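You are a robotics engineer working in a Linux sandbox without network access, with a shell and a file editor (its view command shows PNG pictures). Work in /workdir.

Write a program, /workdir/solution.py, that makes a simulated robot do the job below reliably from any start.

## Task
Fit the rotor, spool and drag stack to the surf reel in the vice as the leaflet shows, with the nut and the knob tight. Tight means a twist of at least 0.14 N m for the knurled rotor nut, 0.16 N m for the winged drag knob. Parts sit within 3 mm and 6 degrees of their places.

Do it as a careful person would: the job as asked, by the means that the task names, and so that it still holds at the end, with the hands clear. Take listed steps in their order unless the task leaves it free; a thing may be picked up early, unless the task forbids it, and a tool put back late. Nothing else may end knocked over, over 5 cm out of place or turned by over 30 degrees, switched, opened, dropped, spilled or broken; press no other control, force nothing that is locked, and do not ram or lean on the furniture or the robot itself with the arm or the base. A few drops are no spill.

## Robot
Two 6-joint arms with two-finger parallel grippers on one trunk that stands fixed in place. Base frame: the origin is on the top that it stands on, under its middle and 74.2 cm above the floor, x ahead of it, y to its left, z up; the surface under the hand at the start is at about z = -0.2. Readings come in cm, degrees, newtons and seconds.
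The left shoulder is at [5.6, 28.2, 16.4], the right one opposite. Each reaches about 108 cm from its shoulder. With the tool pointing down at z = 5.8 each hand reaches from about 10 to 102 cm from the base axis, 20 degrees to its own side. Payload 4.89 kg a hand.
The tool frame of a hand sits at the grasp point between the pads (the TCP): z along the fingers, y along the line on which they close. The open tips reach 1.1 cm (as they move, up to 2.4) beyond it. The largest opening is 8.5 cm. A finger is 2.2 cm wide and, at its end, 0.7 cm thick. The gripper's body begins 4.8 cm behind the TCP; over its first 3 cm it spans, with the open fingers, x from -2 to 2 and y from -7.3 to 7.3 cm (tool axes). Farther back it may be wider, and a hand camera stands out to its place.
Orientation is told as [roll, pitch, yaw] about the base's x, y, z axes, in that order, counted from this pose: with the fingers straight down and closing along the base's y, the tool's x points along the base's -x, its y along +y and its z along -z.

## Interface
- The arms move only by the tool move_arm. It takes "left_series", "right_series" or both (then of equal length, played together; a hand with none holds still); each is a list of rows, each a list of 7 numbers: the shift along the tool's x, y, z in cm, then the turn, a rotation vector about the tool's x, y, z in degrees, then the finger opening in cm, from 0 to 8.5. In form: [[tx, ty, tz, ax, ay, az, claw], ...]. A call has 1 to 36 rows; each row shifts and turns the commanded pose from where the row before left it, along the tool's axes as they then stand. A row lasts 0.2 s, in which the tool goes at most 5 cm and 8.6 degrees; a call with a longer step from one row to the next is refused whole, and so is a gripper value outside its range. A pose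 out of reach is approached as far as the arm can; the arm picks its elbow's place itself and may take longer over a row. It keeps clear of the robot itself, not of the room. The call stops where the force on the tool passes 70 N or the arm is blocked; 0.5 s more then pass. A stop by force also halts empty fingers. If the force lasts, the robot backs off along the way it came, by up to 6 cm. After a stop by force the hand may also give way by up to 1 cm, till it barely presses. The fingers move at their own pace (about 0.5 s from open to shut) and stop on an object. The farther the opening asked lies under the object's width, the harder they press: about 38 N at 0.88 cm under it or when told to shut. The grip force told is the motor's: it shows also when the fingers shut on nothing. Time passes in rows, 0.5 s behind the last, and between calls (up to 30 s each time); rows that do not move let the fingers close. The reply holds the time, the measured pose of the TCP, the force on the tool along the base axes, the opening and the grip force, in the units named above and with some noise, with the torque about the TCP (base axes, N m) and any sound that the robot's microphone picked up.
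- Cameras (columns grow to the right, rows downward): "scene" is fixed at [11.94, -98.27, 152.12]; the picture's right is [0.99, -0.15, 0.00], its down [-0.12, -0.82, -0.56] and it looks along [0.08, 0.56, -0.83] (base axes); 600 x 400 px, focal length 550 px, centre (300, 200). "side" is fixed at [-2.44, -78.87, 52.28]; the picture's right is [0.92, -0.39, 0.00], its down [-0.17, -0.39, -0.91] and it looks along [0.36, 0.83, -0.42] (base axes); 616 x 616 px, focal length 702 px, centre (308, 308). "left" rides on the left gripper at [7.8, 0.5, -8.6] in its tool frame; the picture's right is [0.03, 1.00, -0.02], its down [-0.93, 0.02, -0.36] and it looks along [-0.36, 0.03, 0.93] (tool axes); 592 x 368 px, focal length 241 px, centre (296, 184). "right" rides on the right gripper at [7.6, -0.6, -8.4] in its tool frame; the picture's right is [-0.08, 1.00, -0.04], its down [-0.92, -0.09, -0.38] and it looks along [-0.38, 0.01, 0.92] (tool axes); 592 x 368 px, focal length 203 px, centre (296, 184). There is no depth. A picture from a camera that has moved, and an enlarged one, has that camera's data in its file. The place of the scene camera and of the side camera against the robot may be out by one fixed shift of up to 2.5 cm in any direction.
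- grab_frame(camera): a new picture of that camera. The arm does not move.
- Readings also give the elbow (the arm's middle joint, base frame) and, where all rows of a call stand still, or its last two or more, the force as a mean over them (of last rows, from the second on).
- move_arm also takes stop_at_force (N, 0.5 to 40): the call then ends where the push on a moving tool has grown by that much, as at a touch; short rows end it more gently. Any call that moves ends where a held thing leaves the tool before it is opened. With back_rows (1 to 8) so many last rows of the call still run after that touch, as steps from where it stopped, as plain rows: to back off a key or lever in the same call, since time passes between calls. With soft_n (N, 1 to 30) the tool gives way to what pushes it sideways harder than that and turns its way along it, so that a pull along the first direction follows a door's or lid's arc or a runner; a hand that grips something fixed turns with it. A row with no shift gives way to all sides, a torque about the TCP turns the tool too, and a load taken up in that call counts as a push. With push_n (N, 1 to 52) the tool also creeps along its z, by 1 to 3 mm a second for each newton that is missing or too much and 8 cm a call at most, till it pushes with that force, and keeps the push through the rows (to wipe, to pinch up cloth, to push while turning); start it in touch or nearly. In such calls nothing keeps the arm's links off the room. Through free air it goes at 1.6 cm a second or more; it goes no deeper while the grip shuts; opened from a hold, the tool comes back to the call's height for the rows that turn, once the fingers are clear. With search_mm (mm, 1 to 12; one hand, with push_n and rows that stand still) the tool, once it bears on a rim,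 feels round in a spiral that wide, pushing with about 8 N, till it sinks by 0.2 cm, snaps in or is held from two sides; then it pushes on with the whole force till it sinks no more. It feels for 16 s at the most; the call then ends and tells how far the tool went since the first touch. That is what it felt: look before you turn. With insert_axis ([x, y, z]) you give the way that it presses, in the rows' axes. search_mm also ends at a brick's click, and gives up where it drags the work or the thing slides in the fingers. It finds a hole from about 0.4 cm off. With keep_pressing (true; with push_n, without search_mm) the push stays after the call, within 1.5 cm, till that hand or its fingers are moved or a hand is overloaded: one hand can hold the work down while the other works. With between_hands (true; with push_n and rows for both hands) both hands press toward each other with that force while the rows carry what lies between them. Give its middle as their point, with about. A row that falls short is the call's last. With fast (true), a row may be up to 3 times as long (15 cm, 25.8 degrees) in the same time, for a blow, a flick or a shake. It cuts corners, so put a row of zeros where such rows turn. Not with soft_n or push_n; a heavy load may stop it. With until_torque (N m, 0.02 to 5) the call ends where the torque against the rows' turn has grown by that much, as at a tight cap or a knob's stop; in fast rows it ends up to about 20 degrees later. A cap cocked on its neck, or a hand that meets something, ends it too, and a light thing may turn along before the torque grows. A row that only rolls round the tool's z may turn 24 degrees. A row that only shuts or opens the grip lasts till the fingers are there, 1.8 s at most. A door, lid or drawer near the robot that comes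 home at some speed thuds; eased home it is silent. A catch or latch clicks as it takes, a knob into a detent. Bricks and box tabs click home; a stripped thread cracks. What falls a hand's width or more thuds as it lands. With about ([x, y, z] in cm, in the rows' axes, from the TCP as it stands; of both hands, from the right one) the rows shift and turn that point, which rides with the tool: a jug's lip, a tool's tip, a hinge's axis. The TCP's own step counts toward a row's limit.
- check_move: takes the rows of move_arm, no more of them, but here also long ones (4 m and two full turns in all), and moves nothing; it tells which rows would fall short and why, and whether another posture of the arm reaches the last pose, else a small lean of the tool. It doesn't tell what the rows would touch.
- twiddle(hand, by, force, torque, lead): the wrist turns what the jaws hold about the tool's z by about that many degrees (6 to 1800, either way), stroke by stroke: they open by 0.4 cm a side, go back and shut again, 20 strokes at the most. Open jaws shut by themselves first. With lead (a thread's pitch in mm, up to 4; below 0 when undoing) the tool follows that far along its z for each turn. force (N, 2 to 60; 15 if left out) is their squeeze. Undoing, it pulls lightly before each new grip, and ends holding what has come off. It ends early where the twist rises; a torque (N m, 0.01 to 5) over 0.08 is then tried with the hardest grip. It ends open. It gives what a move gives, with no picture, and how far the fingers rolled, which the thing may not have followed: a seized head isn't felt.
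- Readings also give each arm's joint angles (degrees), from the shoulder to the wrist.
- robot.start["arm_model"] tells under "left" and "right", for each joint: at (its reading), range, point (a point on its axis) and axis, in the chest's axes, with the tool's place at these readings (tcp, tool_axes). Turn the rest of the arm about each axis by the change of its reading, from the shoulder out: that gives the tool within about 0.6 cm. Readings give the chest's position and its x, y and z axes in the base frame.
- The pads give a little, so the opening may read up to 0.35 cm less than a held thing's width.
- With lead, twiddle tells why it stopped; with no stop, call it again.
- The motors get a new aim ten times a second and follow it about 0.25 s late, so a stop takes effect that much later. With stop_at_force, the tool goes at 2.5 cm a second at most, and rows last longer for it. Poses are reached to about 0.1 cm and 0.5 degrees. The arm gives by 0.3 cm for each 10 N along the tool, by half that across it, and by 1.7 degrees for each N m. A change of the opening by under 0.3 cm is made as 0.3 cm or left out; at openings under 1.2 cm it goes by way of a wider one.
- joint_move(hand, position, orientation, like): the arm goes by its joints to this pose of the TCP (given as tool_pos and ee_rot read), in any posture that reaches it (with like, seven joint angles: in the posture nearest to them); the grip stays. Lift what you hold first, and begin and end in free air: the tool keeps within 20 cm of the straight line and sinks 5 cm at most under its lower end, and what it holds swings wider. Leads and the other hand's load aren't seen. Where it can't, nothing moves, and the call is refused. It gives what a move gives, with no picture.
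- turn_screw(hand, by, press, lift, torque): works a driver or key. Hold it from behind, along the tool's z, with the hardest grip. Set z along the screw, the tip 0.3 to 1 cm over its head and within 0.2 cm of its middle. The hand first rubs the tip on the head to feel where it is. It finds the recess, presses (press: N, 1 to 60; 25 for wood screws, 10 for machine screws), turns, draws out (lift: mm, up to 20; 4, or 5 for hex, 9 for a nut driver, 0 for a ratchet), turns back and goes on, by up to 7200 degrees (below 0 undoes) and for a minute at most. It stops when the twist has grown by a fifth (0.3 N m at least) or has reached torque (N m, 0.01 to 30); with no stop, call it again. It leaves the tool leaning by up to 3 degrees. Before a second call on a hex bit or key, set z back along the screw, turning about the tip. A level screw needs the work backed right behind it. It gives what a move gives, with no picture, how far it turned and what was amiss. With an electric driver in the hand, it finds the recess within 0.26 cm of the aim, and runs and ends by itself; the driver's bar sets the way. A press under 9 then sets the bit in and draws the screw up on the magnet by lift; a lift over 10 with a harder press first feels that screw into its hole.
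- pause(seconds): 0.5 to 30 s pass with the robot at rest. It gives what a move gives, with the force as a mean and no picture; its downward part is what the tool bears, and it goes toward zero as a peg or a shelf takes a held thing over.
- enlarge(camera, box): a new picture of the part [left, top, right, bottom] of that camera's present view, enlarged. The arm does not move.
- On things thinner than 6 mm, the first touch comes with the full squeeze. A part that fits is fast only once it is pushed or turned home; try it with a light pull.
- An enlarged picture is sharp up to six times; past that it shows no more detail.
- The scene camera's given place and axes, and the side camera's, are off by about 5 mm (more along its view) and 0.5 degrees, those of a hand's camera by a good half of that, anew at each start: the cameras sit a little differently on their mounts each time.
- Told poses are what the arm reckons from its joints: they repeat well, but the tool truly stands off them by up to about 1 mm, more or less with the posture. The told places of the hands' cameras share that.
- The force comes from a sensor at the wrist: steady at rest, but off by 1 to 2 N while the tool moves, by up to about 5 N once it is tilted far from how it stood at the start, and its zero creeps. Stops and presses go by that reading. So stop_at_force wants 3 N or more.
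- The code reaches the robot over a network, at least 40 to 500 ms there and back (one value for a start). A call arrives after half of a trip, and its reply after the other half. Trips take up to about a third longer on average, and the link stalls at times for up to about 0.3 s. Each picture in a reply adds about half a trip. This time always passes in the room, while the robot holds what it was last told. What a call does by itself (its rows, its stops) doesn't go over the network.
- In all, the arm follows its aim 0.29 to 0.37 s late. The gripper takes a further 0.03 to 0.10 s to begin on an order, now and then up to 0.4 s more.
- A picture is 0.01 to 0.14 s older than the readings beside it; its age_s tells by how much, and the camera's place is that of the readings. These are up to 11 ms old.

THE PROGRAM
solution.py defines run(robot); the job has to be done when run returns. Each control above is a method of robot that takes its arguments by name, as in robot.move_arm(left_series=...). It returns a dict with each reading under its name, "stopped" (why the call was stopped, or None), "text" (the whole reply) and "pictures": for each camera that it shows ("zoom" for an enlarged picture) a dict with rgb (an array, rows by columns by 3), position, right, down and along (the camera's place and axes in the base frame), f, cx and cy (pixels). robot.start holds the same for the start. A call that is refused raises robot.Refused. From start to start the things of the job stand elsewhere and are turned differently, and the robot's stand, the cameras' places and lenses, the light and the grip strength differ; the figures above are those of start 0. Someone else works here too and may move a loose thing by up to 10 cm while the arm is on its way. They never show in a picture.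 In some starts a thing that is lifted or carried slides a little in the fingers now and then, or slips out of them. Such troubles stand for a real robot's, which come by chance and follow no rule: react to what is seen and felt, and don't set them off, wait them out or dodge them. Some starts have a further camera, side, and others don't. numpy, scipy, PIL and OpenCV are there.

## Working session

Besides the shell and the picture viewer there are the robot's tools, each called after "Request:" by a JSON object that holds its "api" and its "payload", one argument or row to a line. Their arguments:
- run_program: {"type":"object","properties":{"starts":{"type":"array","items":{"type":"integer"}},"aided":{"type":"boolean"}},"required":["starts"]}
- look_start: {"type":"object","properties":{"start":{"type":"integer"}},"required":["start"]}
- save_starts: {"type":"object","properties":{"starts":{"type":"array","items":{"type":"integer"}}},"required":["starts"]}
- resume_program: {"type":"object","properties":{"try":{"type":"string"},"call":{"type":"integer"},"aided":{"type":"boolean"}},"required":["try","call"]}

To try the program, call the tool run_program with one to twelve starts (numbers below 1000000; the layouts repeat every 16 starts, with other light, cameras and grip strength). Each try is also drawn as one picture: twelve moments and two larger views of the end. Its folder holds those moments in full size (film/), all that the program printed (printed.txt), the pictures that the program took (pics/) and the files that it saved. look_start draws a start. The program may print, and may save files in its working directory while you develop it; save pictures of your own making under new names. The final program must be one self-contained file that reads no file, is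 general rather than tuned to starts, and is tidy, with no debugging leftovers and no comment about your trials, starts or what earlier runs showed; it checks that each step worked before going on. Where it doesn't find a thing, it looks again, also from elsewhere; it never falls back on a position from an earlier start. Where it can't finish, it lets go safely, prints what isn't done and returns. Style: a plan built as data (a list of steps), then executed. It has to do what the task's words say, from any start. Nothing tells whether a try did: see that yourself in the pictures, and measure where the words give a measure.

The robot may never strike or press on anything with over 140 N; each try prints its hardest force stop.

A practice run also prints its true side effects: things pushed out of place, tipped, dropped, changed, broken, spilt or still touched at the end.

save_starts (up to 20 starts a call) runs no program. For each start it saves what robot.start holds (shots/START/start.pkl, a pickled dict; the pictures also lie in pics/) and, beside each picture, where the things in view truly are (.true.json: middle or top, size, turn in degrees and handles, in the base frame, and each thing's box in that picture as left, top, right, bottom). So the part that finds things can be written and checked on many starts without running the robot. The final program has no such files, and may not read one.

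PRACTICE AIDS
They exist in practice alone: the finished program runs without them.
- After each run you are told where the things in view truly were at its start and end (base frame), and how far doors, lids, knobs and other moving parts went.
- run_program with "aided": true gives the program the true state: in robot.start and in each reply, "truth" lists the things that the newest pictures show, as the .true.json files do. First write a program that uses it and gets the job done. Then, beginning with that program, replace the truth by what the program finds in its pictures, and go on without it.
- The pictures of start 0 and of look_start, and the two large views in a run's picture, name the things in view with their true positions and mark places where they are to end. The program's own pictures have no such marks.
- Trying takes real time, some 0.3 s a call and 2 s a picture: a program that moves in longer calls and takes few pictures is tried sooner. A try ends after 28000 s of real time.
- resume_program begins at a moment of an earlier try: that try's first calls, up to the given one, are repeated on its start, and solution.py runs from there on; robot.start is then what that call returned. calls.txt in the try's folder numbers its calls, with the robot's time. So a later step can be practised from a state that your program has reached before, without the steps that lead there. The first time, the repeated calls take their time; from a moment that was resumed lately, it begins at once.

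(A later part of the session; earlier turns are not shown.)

View /workdir/m.png

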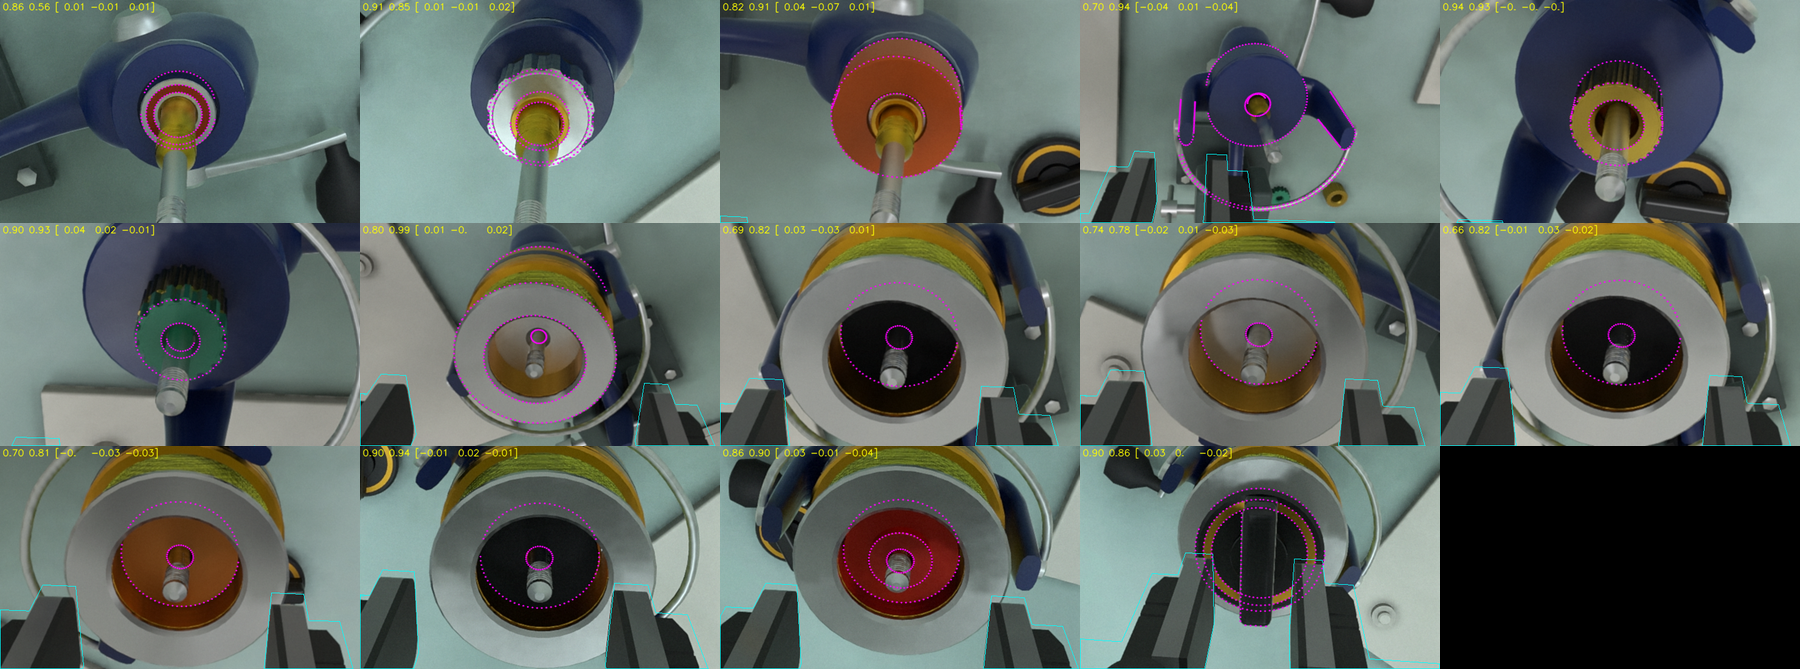

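```bash
cd /workdir && ls && wc -l src/*.py x_trace.py && cat build.sh
```

```text
base.py
build.sh
cal0.py
carve.npy
dbg.py
e1.py
e2.py
e3.py
e4.py
kin0.py
lg.py
lib.py
m.png
meas1.py
meas2.py
meas3.py
meas4.py
mont.py
off.py
old
ortho.py
pics
pr.py
prof.py
reels.pkl
runs
shots
sm.py
solution.py
src
start0
sv.py
t1.py
t10.py
t11.py
t12.py
t13.py
t14.py
t15.py
t16.py
t17.py
t18.py
t19.py
t2.py
t20.py
t21.py
t22.py
t3.py
t4.py
t5.py
t6.py
t7.py
t8.py
t9.py
tab.py
tab2.py
tru.py
tune.py
tune2.py
v1.py
x10.py
x11.py
x5.py
x6.py
x7.py
x8.py
x9.py
x_am4.py
x_common.py
x_trace.py
  111 src/a_geometry.py
   69 src/b1_shapes.py
  202 src/b2_parts.py
  291 src/c_vision.py
  110 src/d_bench.py
  199 src/e_arm.py
  136 src/f_pilot.py
  384 src/g_job.py
   81 src/h_plan.py
   47 x_trace.py
 1630 total
#!/bin/bash
cd /workdir; cat src/*.py > lib.py; cat lib.py "$@" > solution.py
```

```bash
cd /workdir && cat src/g_job.py src/h_plan.py x_trace.py
```

```text
# ---------------------------------------------------------------- the work

FINGER_PLAY = 1.0    # by how much the fingers open wider than a part
TILTS = (-30, -20, -10, 0, 10, 20, 30, 40, 50, 58)
GAUGE_VIEWS = ((-90, 14, 8), (-90, -22, 7), (-30, 0, 7), (30, 0, 15), (90, -22, 7), (90, 14, 8))   # yaw, tilt, distance


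@dataclass
class Grasp:
    cost: float
    arm: Arm
    grip: Grip
    local: np.ndarray   # the tool's pose in the part's frame
    opening: float


class Job:
    """The skills from which the steps of the plan are made."""

    def __init__(self, robot, parts):
        self.bench = Bench(parts)
        self.pilot = Pilot(robot, self.bench)
        self.tips = {}     # the reel's frame as each arm has measured it
        self.yaws = {}     # how each fitted part is turned against the reel

    # -------- looking round

    def survey(self):
        bench = self.bench
        for arm in self.pilot.arms:
            for x, y in ((36, 26), (36, 8), (18, 8), (18, 26)):
                bench.pictures += self.pilot.look_down(x, -y * arm.linkage.inward, [arm])
        bench.find_reel()
        bench.map_surroundings()

    def gauge(self, arm):
        """Measures the shaft from several sides, and with it how the camera truly sits on the hand."""
        tip, views = place(self.bench.reel), []
        for yaw, tilt, distance in GAUGE_VIEWS:
            tool = hand_down(tip, heading(tip - arm.linkage.shoulder) + yaw) @ turn(Y * tilt) @ shift(-Z * distance)
            if self.pilot.can_stand(arm, tool):
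                self.pilot.travel(arm, tool)
                views.append(arm.look_at(tip - Z * 5, 4.6))
        if len(views) >= 4 and (tip := arm.camera.calibrate(views, tip)) is not None:
            self.tips[arm] = shift(tip)
        self.trace("gauge", SHAFT, self.tips.get(arm), views, x=np.r_[place(arm.camera.correction), rotvec_of(arm.camera.correction)], good=float(arm in self.tips))

    def measure_reel(self):
        for arm in 2 * self.pilot.arms[::-1]:
            if arm not in self.tips:
                self.gauge(arm)
            if arm in self.tips:
                self.bench.reel[:3, 3] = place(self.tips[arm])
        if not self.tips:
            raise Trouble("the shaft could not be measured")
        self.bench.fix_reel(place(self.bench.reel))
        for tip in self.tips.values():
            tip[:3, :3] = self.bench.reel[:3, :3]

    def bother(self, arm, spot):
        """How unhandy it is for an arm to work at this spot."""
        return abs(norm((spot[:2] - arm.linkage.shoulder[:2])) - 45) / 40 + 0.25 * (arm is not self.pilot.arm)

    def arms_for(self, spot):
        return sorted(self.tips, key=lambda arm: self.bother(arm, spot))

    def overlooks(self):
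        return carry(self.bench.reel, grid([-14, 2, 16], [-28, -9, 9, 28], [0]).reshape(-1, 3))[:, :2]

    def look_down(self, spot):
        pictures = self.pilot.look_down(*spot[:2], self.arms_for(spot))
        for picture in pictures:
            self.bench.note(picture)
        return pictures

    def take_stock(self):
        """Picks out the parts in the pictures, and looks at what is least well seen while any is missing."""
        bench = self.bench
        for picture in bench.pictures:
            bench.note(picture)
        spots = list(self.overlooks())
        while spots and not bench.all_sighted():
            distances = cdist(spots, [place(picture.pose)[:2] for picture in bench.pictures]).min(1)
            if distances.max() < 14:
                break
            bench.pictures += self.look_down(spots.pop(distances.argmax()))
        bench.map_surroundings()

    # -------- finding a part

    def inspect(self, arm, part, spot):
        """Looks closely at a spot. Returns the part's pose there and the pictures, or None if it is not there."""
        pictures = []
        for _ in range(2):
            pictures.append(self.pilot.close_up(arm, spot + Z * part.height / 2, part.radius, pictures))
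        pose, support = hunt(part, spot, pictures)
        colour = np.mean([likeness(part, pose, picture) for picture in pictures])
        self.trace("inspect", part, pose, pictures, support=support, colour=colour, foot=pose[2, 3] - self.bench.height)
        if support < 0.5 or colour < 0.45 or not -0.4 < pose[2, 3] - self.bench.height < 2.2:
            return None
        if part.radius * np.radians(tilt_of(pose)) < 0.2:
            pose = shift(part.middle(pose) - Z * part.height / 2) @ turn(Z * heading(pose[:3, 0]))
        return pose, pictures

    def spots_to_try(self, part, last_seen):
        """Where the part may be: first by the pictures at hand, then by new ones, the nearest to its last place first."""
        yield from self.bench.leads(part, 0.45)[:4]
        if last_seen is not None:
            self.look_down(last_seen)
            yield from self.bench.leads(part, 0.4)[:2]
        around = place(self.bench.reel) if last_seen is None else last_seen
        for spot in sorted(self.overlooks(), key=lambda spot: norm(spot - around[:2])):
            self.look_down(spot)
            yield from self.bench.leads(part, 0.4)[:2]
        yield from self.bench.leads(part, 0.15)[:6]

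    def find(self, part, last_seen):
        for spot in self.spots_to_try(part, last_seen):
            arm = next((arm for arm in self.arms_for(spot) if self.pilot.viewpoint(arm, spot, part.radius, []) is not None), None)
            if arm and (found := self.inspect(arm, part, spot)):
                return found
            self.bench.forget(spot, 1.6, [part])
        raise Trouble(f"the {part.name} is nowhere to be seen")

    # -------- taking it

    def clutter(self, part, pose, pictures):
        """Low things next to the part on which a fingertip might land: sharp edges, or anything on a bare bench."""
        chart, top = Chart(place(pose) - part.radius - 2, place(pose) + part.radius + 2, 0.04), pose[2, 3] + BOARD
        found = np.ones(chart.shape, bool)
        for picture in pictures:
            flat = picture.from_above(cv2.GaussianBlur(picture.colours, (0, 0), 1), chart, top - 0.1)
            sharp = norm(cv2.Laplacian(cv2.GaussianBlur(np.log(flat + 20), (0, 0), 1), -1)) > 0.025
            covered = ~is_bare(cv2.blur(flat, (5, 5))) & (pose[2, 3] < self.bench.height + 0.5)
            shown = ndimage.binary_erosion(picture.from_above(picture.unhidden, chart, top), iterations=8)
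            found &= (ndimage.binary_dilation(sharp, iterations=2) | covered) & shown
        places = chart.places(4 * np.argwhere(found[::4, ::4]))
        places = places[norm(places - part.middle(pose)[:2]) > part.radius + 0.4]
        return balls(np.c_[places, np.full(len(places), top)], 0)

    def best_grasp(self, arm, part, pose, clutter, failed):
        obstacles = self.pilot.surroundings(arm, place(pose))
        floor = 0.15 - BOARD * (pose[2, 3] > self.bench.height + 1.7 * BOARD)
        choices = []
        for grip in part.grips:
            for yaw, tilt, play in itertools.product(grip.yaws, TILTS, (FINGER_PLAY, FINGER_PLAY / 2)):
                local = grip.tool(yaw, tilt, floor)
                if local is not None:
                    tool = pose @ local
                    repeats = sum(min(abs(old[:3, 1] @ tool[:3, 1]), old[:3, 2] @ tool[:3, 2]) > 0.85 for old in failed)
                    effort = norm(rotvec_of(inverse(arm.tool) @ tool)) / 1500
                    cost = grip.demerit + max(tilt / 45, -tilt / 15) + 0.6 * (FINGER_PLAY - play) + effort + 3 * repeats
                    choices.append(Grasp(cost, arm, grip, local, grip.width + play))
        best = Grasp(np.inf, arm, None, None, 0)
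        for grasp in sorted(choices, key=lambda grasp: grasp.cost):
            if grasp.cost >= best.cost:
                break
            tool = pose @ grasp.local
            if arm.linkage.posture(tool @ shift(-Z * 6)) is None:
                continue
            swept = hand_boxes(grasp.opening)
            swept[:, 2, 0] -= 8
            lowest = np.array([carry(tool, grid(*box))[..., 2].min() for box in swept]) - self.bench.height
            room = min(self.pilot.room(arm, arm.linkage.posture(tool), swept, obstacles), lowest[4:].min())
            in_the_way = np.sum(gaps_to_boxes(swept[:2], tool, clutter) < 0.2)
            grasp.cost += crowding(room) + min(in_the_way / 25, 1.5) + 10 * max(0.05 - lowest[:2].min(), 0)
            best = min(best, grasp, key=lambda grasp: grasp.cost)
        return best

    def choose_grasp(self, part, pose, pictures, failed):
        """The best grasp of either arm. If it is the other arm's, that one takes its own look at the part."""
        clutter, looker = self.clutter(part, pose, pictures), self.pilot.arm
        grasp = min((self.best_grasp(arm, part, pose, clutter, failed) for arm in self.tips),
                    key=lambda grasp: grasp.cost + self.bother(grasp.arm, place(pose)))
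        self.trace("grasp", part, pose, pictures, cost=grasp.cost, side=grasp.arm.side, tilt=angle_between(-Z, grasp.local[:3, 2]), _clutter=clutter, _local=grasp.local)
        if grasp.cost > 30:
            raise Trouble(f"neither hand can get at the {part.name}")
        if grasp.arm is not looker:
            found = self.inspect(grasp.arm, part, place(pose))
            if found is None:
                raise Lost(f"the {part.name} has been moved")
            pose, pictures = found
            grasp = self.best_grasp(grasp.arm, part, pose, clutter, failed)
        return grasp, pose, pictures

    def back_out(self, arm, least=3):
        arm.glide(self.pilot.standoff(arm, arm.tool, -arm.tool[:3, 2], least), 2)

    def take(self, part, pose, grasp):
        arm, tool = grasp.arm, pose @ grasp.local
        arm.claw = grasp.opening
        hover = tool @ shift(-Z * (part.height - grasp.grip.low + 0.9))
        self.pilot.travel(arm, self.pilot.standoff(arm, hover, -tool[:3, 2], 3))
        try:
            if arm.feel(hover, TOUCH, 0.45):
                raise Lost(f"the hand met something on its way to the {part.name}")
            arm.settle(hover)
            picture = arm.look_at(part.middle(pose), 1.15 * part.radius + 0.8)
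            picture.mask(self.pilot.surroundings(arm, place(pose)), part.middle(pose))
            now, support = refine(part, pose, [picture], near(pose, [0.02] * 3 + [0.5] * 3, pose))
            self.trace("hover", part, now, [picture], support=support, colour=likeness(part, now, picture), d=place(now) - place(pose))
            if support < 0.3:
                raise Lost(f"the {part.name} has been moved")
            arm.feel(tool, TOUCH, 0.3)
            if norm(place(arm.tool) - place(tool)) > 0.25:
                raise Lost(f"the fingers met something beside the {part.name}")
            arm.grip(0)
            self.trace("gripped", part, pose, [], w=arm.opening, F=arm.force)
            if abs(arm.opening - grasp.grip.width) > 0.35:
                raise Lost(f"the fingers did not shut squarely on the {part.name}")
        except Trouble:
            arm.grip(max(arm.opening + 0.4, grasp.opening))
            self.back_out(arm)
            raise
        arm.load = part, inverse(arm.tool) @ pose
        self.bench.forget(place(pose), part.radius + 0.7)
        arm.glide(shift(1.2 * pose[:3, 2]) @ arm.tool, 0.4)
        self.back_out(arm)

    def check_load(self, arm):
        """Sees how the part lies in the fingers now. Returns how far it is off from where it was thought to be."""
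        part, held = arm.load
        if min(abs(arm.opening - grip.width) for grip in part.grips) > 0.5:
            raise Lost(f"the {part.name} slipped out of the fingers")
        pose = arm.tool @ held
        picture = arm.look_at(part.middle(pose), 1.15 * part.radius + 0.9)
        pinch = arm.tool @ shift(Z * (finger_reach(arm.opening) - 0.5))
        now, support = refine(part, pose, [picture], near(pose, [0.03, 0.02, 0.02, 1, 1, 1], pinch))
        self.trace("held", part, now, [picture], support=support, colour=likeness(part, now, picture), d=place(inverse(arm.tool) @ now) - place(held), r=rotvec_of(inverse(arm.tool) @ now @ inverse(held)), _expected=pose)
        if support < 0.65:
            guesses = [pinch @ shift(Z * depth) @ turn(Y * pitch) @ inverse(pinch) @ pose
                       for depth in (-0.3, 0, 0.3, 0.6) for pitch in range(-24, 25, 8)]
            slid = locate(part, guesses, within(1.1, 0.1, 0.15, step=0.04) @ pinch[:3, :3].T, [picture],
                          near(pose, [0.2, 0.02, 0.1, 1, 4, 1], pinch))
            now, support = max((now, support), slid, key=lambda fit: fit[1])
            self.trace("slid", part, now, [picture], support=support, colour=likeness(part, now, picture), d=place(inverse(arm.tool) @ now) - place(held), r=rotvec_of(inverse(arm.tool) @ now @ inverse(held)))
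        if support > 0.45:
            arm.load = part, inverse(arm.tool) @ now
        return np.max(norm(moved(arm.load[1], part.body) - moved(held, part.body)))

    # -------- putting it on the shaft

    def on_shaft(self, arm, height, yaw=0.0):
        return self.tips[arm] @ shift(Z * height) @ turn(Z * yaw)

    def roomiest_yaw(self, arm, yaws, height, local, opening):
        """The turn about the shaft that leaves the hand most room when it stands so against this height on the shaft."""
        obstacles = self.pilot.surroundings(arm, place(self.bench.reel))

        def cost(yaw):
            tool = self.on_shaft(arm, height, yaw) @ local
            room = self.pilot.room(arm, arm.linkage.posture(tool, spare=5), hand_boxes(opening), obstacles)
            return crowding(room) + norm(rotvec_of(inverse(arm.tool) @ tool)) / 1500
        return min(yaws, key=cost)

    def foot_height(self, arm):
        return (inverse(self.tips[arm]) @ arm.tool @ arm.load[1])[2, 3]

    def rise(self, arm):
        arm.glide(self.pilot.standoff(arm, arm.tool, Z, max(self.bench.reel[2, 3] + 4 - arm.tool[2, 3], 1)), 2)

    def thread(self, arm, step):
        """Lowers the part in the fingers over the shaft as far as the hand can go, and lets go of it."""
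        part, held = arm.load
        yaws = range(0, 360, 15) if step.yaw is None else [step.yaw]
        yaw = self.roomiest_yaw(arm, yaws, step.seat, inverse(held), arm.opening + FINGER_PLAY)

        def tool_for(height):
            return self.on_shaft(arm, height, yaw) @ inverse(arm.load[1])

        self.pilot.travel(arm, tool_for(3))
        for attempt in range(4):
            for _ in range(4):
                arm.glide(tool_for(1), 1)
                if self.check_load(arm) < 0.2:
                    break
            arm.settle(tool_for(0.5))
            fingertips = carry(inverse(arm.load[1]), Z * finger_reach(arm.opening))[2]
            lowest = max(step.seat - 0.15, -6.95 - fingertips)
            hit = arm.feel(tool_for(max(lowest, -0.8)), TOUCH, 0.15)
            self.trace("down", part, None, [], hit=hit, foot=self.foot_height(arm), F=arm.force)
            if self.foot_height(arm) > -0.3:
                arm.play([arm.tool] * 2, push_n=6, search_mm=3, insert_axis=(-arm.tool[2, :3]).tolist())
                self.trace("searched", part, None, [], foot=self.foot_height(arm), F=arm.force, text=arm.readings["stopped"])
            elif not hit:
                arm.feel(tool_for(lowest), TOUCH, 0.4)
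                self.trace("down", part, None, [], foot=self.foot_height(arm), F=arm.force)
            if self.foot_height(arm) < -0.25:
                arm.grip(arm.opening + FINGER_PLAY)
                arm.load = None
                self.yaws[part] = yaw
                self.rise(arm)
                return
        raise Lost(f"the {part.name} does not go over the shaft")

    def press(self, arm, step, force):
        """Presses on a fitted part with the fingertips, astride the shaft. Returns how far it stands above its seat."""
        opening, top = step.press
        local = hand_down(Z * (top + finger_reach(opening)))
        yaws = range(0, 360, 30) if len(step.part.yaws) == 1 else self.yaws[step.part] + np.array([90, 270])
        yaw = self.roomiest_yaw(arm, yaws, step.seat, local, opening)
        seated = self.on_shaft(arm, step.seat, yaw) @ local
        above = self.on_shaft(arm, max(step.seat, -top) + 2.5, yaw) @ local
        arm.claw = opening
        self.pilot.travel(arm, above)
        if not arm.feel(shift(Z * 0.5) @ seated, TOUCH, 0.5) or force > TOUCH:
            arm.feel(shift(-Z * 0.7) @ seated, force, 0.12)
        excess = arm.tool[2, 3] - seated[2, 3]
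        self.trace("pressed", step.part, None, [], excess=excess, F=arm.force)
        arm.glide(above, 2.5)
        return excess

    def fit(self, step):
        part, failed, last_seen = step.part, [], None
        for _ in range(8):
            pose, pictures = self.find(part, last_seen)
            last_seen = place(pose)
            try:
                grasp, pose, pictures = self.choose_grasp(part, pose, pictures, failed)
                failed.append(pose @ grasp.local)
                self.take(part, pose, grasp)
                self.thread(grasp.arm, step)
                break
            except Lost as loss:
                print(f"Trying again: {loss}.")
                if self.pilot.arm.load is not None:
                    self.pilot.arm.load = None
        else:
            raise Trouble(f"the {part.name} could not be brought to the shaft")
        arm = self.pilot.arm
        self.bench.loose.remove(part)
        seat = self.on_shaft(arm, step.seat, self.yaws[part])
        self.trace("released", part, seat, [arm.look_at(part.middle(seat), part.radius + 1.5)])
        if step.press:
            excess = self.press(arm, step, 10)
            if abs(excess) > 0.25:
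                raise Trouble(f"the {part.name} sits {excess:.1f} cm off its place")
        self.bench.fitted.append(moved(seat, part.body))

    def tighten(self, step):
        """Screws a part down in half turns until it resists with well over the twist asked for."""
        arm, grip = self.pilot.arm, step.part.grips[0]
        height, apart = step.seat + THREAD_LENGTH, 2 * step.part.radius + FINGER_PLAY
        tools = [self.on_shaft(arm, height, self.yaws[step.part]) @ grip.tool(yaw, 0, 0) for yaw in grip.yaws]
        tool = min((t for t in tools if arm.linkage.posture(t) is not None), key=lambda t: abs(arm.linkage.posture(t)[5] + 50))
        arm.claw = apart
        self.pilot.travel(arm, self.pilot.standoff(arm, tool, Z, 3))
        if arm.feel(tool, TOUCH, 0.5):
            raise Trouble("blocked")
        arm.rest()
        idle = arm.moment[2]
        for _ in range(30):
            arm.settle(tool)
            arm.grip(0)
            stroke, start = 90 - arm.posture[5], arm.tool
            count = int(stroke / 20) + 1
            stopped = arm.play([start @ turn(Z * stroke * k / count) for k in range(1, count + 1)], until_torque=0.12, push_n=3)
            self.trace("stroke", step.part, None, [], stopped=bool(stopped), M=arm.moment[2] - idle, F=arm.force, dz=arm.tool[2, 3] - start[2, 3], w=arm.opening)
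            twist = 0
            while stopped and twist < 1.8 * step.twist and arm.posture[5] < 150:
                arm.play([arm.tool @ turn(Z * 4)])
                arm.rest()
                twist = arm.moment[2] - idle
                self.trace("twist", step.part, None, [], M=twist, w=arm.opening)
            arm.grip(apart)
            if twist >= 1.8 * step.twist:
                break
            height = max(height - THREAD_PITCH * stroke / 360, step.seat)
            start = arm.tool
            arm.follow([start @ turn(-Z * 22.5 * k) for k in range(1, 9)])
            tool = self.on_shaft(arm, height) @ grip.tool(heading(-(inverse(self.tips[arm]) @ arm.tool)[:3, 0]), 0, 0)
        else:
            self.rise(arm)
            raise Trouble(f"the {step.part.name} does not get tight")
        self.rise(arm)

    def withdraw(self):
        for arm in self.pilot.arms:
            self.pilot.park(arm)

    def trace(self, *a, **k):
        pass


# ---------------------------------------------------------------- the plan

THREAD_PITCH = 0.1
THREAD_LENGTH = 0.62


@dataclass(frozen=True)
class Do:
    what: str
    skill: object

    def __str__(self):
        return self.what

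    def execute(self, job):
        self.skill(job)


@dataclass(frozen=True)
class Fit:
    """Put a part on the shaft. Its foot ends at the height seat, counted from the shaft's tip."""
    part: Part
    seat: float
    press: tuple = None   # the fingers' opening with which it is pressed home, and the height of the face they meet
    yaw: float = None     # its turn against the reel, if that matters

    def __str__(self):
        return f"fit the {self.part.name}"

    def execute(self, job):
        job.fit(self)


@dataclass(frozen=True)
class Tighten:
    """Screw a part down to its seat, with at least this twist (N m)."""
    part: Part
    seat: float
    twist: float

    def __str__(self):
        return f"tighten the {self.part.name}"

    def execute(self, job):
        job.tighten(self)


PLAN = [
    Do("survey the bench", Job.survey),
    Do("measure the reel", Job.measure_reel),
    Do("take stock of the parts", Job.take_stock),
    Fit(BEARING, -7.98),
    Fit(CLUTCH, -7.15, (1.7, 1.2)),
    Fit(HOOD, -7.6, (1.7, 1.85)),
    Fit(ROTOR, -7.33, (1.7, 2.2), yaw=0),
    Fit(NUT, -4.53, (1.4, 1.4)),
    Tighten(NUT, -5.15, 0.14),
    Fit(CLICK, -3.75, (1.2, 0.8)),
    Fit(SPOOL, -5.15, (4.0, 4.35)),
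    Fit(CARBON, -2.58),
    Fit(STEEL, -2.43),
    Fit(CARBON, -2.28),
    Fit(BRONZE, -2.13),
    Fit(CARBON, -1.98),
    Fit(PLATE, -1.8, (1.2, 0.6)),
    Fit(KNOB, -0.55),
    Tighten(KNOB, -1.17, 0.16),
    Do("take the hands away", Job.withdraw),
]


def run(robot):
    job = Job(robot, [step.part for step in PLAN if isinstance(step, Fit)])
    for index, step in enumerate(PLAN):
        try:
            step.execute(job)
        except Trouble as trouble:
            print(f"Could not {step}: {trouble}.")
            print("Not done: " + "; ".join(map(str, PLAN[index:])) + ".")
            return
        print(f"Done: {step}.")


# ---- development tracing
import pickle, time, traceback
LOG = []; np.set_printoptions(suppress=True, linewidth=200)
def _trace(self, tag, part, pose, pictures, **values):
    rd = self.pilot.arm.readings
    truth = [t for t in rd.get("truth", []) if part is not None and t["name"] == part.name] if pictures else []
    if pose is not None and truth:
        truth = [min(truth, key=lambda t: norm(place(pose) - t["centre"]))]
    f = lambda v: np.round(v, 2) if isinstance(v, (float, np.ndarray, np.floating)) else v
    print(f"  [{len(LOG)} c{CALLS[0]} t{rd['clock']:.0f}] {tag}", *(f"{k}={f(v)}" for k, v in values.items() if k[0] != "_"),
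          *([f"at {place(pose).round(2)} tilt {tilt_of(pose):.1f} yaw {heading(pose[:3, 0]):.1f}"] if pose is not None and pictures and tag != "grasp" else []),
          *([f"TRUE {t['centre'][:2]} {t['foot_top_z'][0]} tilt {t['tilt']} yaw {t['yaw']}" for t in truth] if tag != "grasp" else []), flush=True)
    LOG.append(dict(tag=tag, part=part and part.name, pose=pose, values=values, truth=truth, pictures=[_pack(p) for p in pictures]))
def _pack(p):
    return {k: getattr(p, k) for k in ("tool", "opening", "rgb", "size", "f", "centre", "told")} | {"corr": p.camera.correction, "mask": np.packbits(p.unhidden)}
Job.trace = _trace
CALLS = [0]; MOVES = []; SEEN = []
_call = Arm.call
def _counted(self, control, **arguments):
    CALLS[0] += 1
    reply = _call(self, control, **arguments)
    for line in reply["text"].split("\n"):
        if any(w in line for w in ("sound", "heard", "thud", "out of reach", "search")): print("     NOTE", CALLS[0], line[:170])
    MOVES.append((CALLS[0], self.side, control, {k: v for k, v in arguments.items() if "series" not in k}, self.tool, reply["text"]))
    for t in reply.get("truth", []): SEEN.append((CALLS[0], t)) if control in ("enlarge", "grab_frame") else 0
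    if reply.get("stopped") and not any(k in arguments for k in ("stop_at_force", "until_torque")): print("     STOP", CALLS[0], reply["stopped"][:70], place(self.tool))
    return reply
Arm.call = _counted
_init = Job.__init__
JOBS = []
def _new(self, *a):
    _init(self, *a); JOBS.append(self)
Job.__init__ = _new
_run = run
def run(robot):
    t = time.time()
    try:
        _run(robot)
    except Exception:
        traceback.print_exc(file=__import__("sys").stdout)
    finally:
        j = JOBS[0]
        pickle.dump(dict(log=LOG, moves=MOVES, seen=SEEN, reel=j.bench.reel, height=j.bench.height, tips={a.side: v for a, v in j.tips.items()}, walls=j.bench.walls,
                         survey=[_pack(p) for p in j.bench.pictures], start=robot.start), open("log.pkl", "wb"))
        print(f"real {time.time() - t:.0f} s, cpu {time.process_time():.0f} s" + "\n" * 1 + " " * 4000)
```

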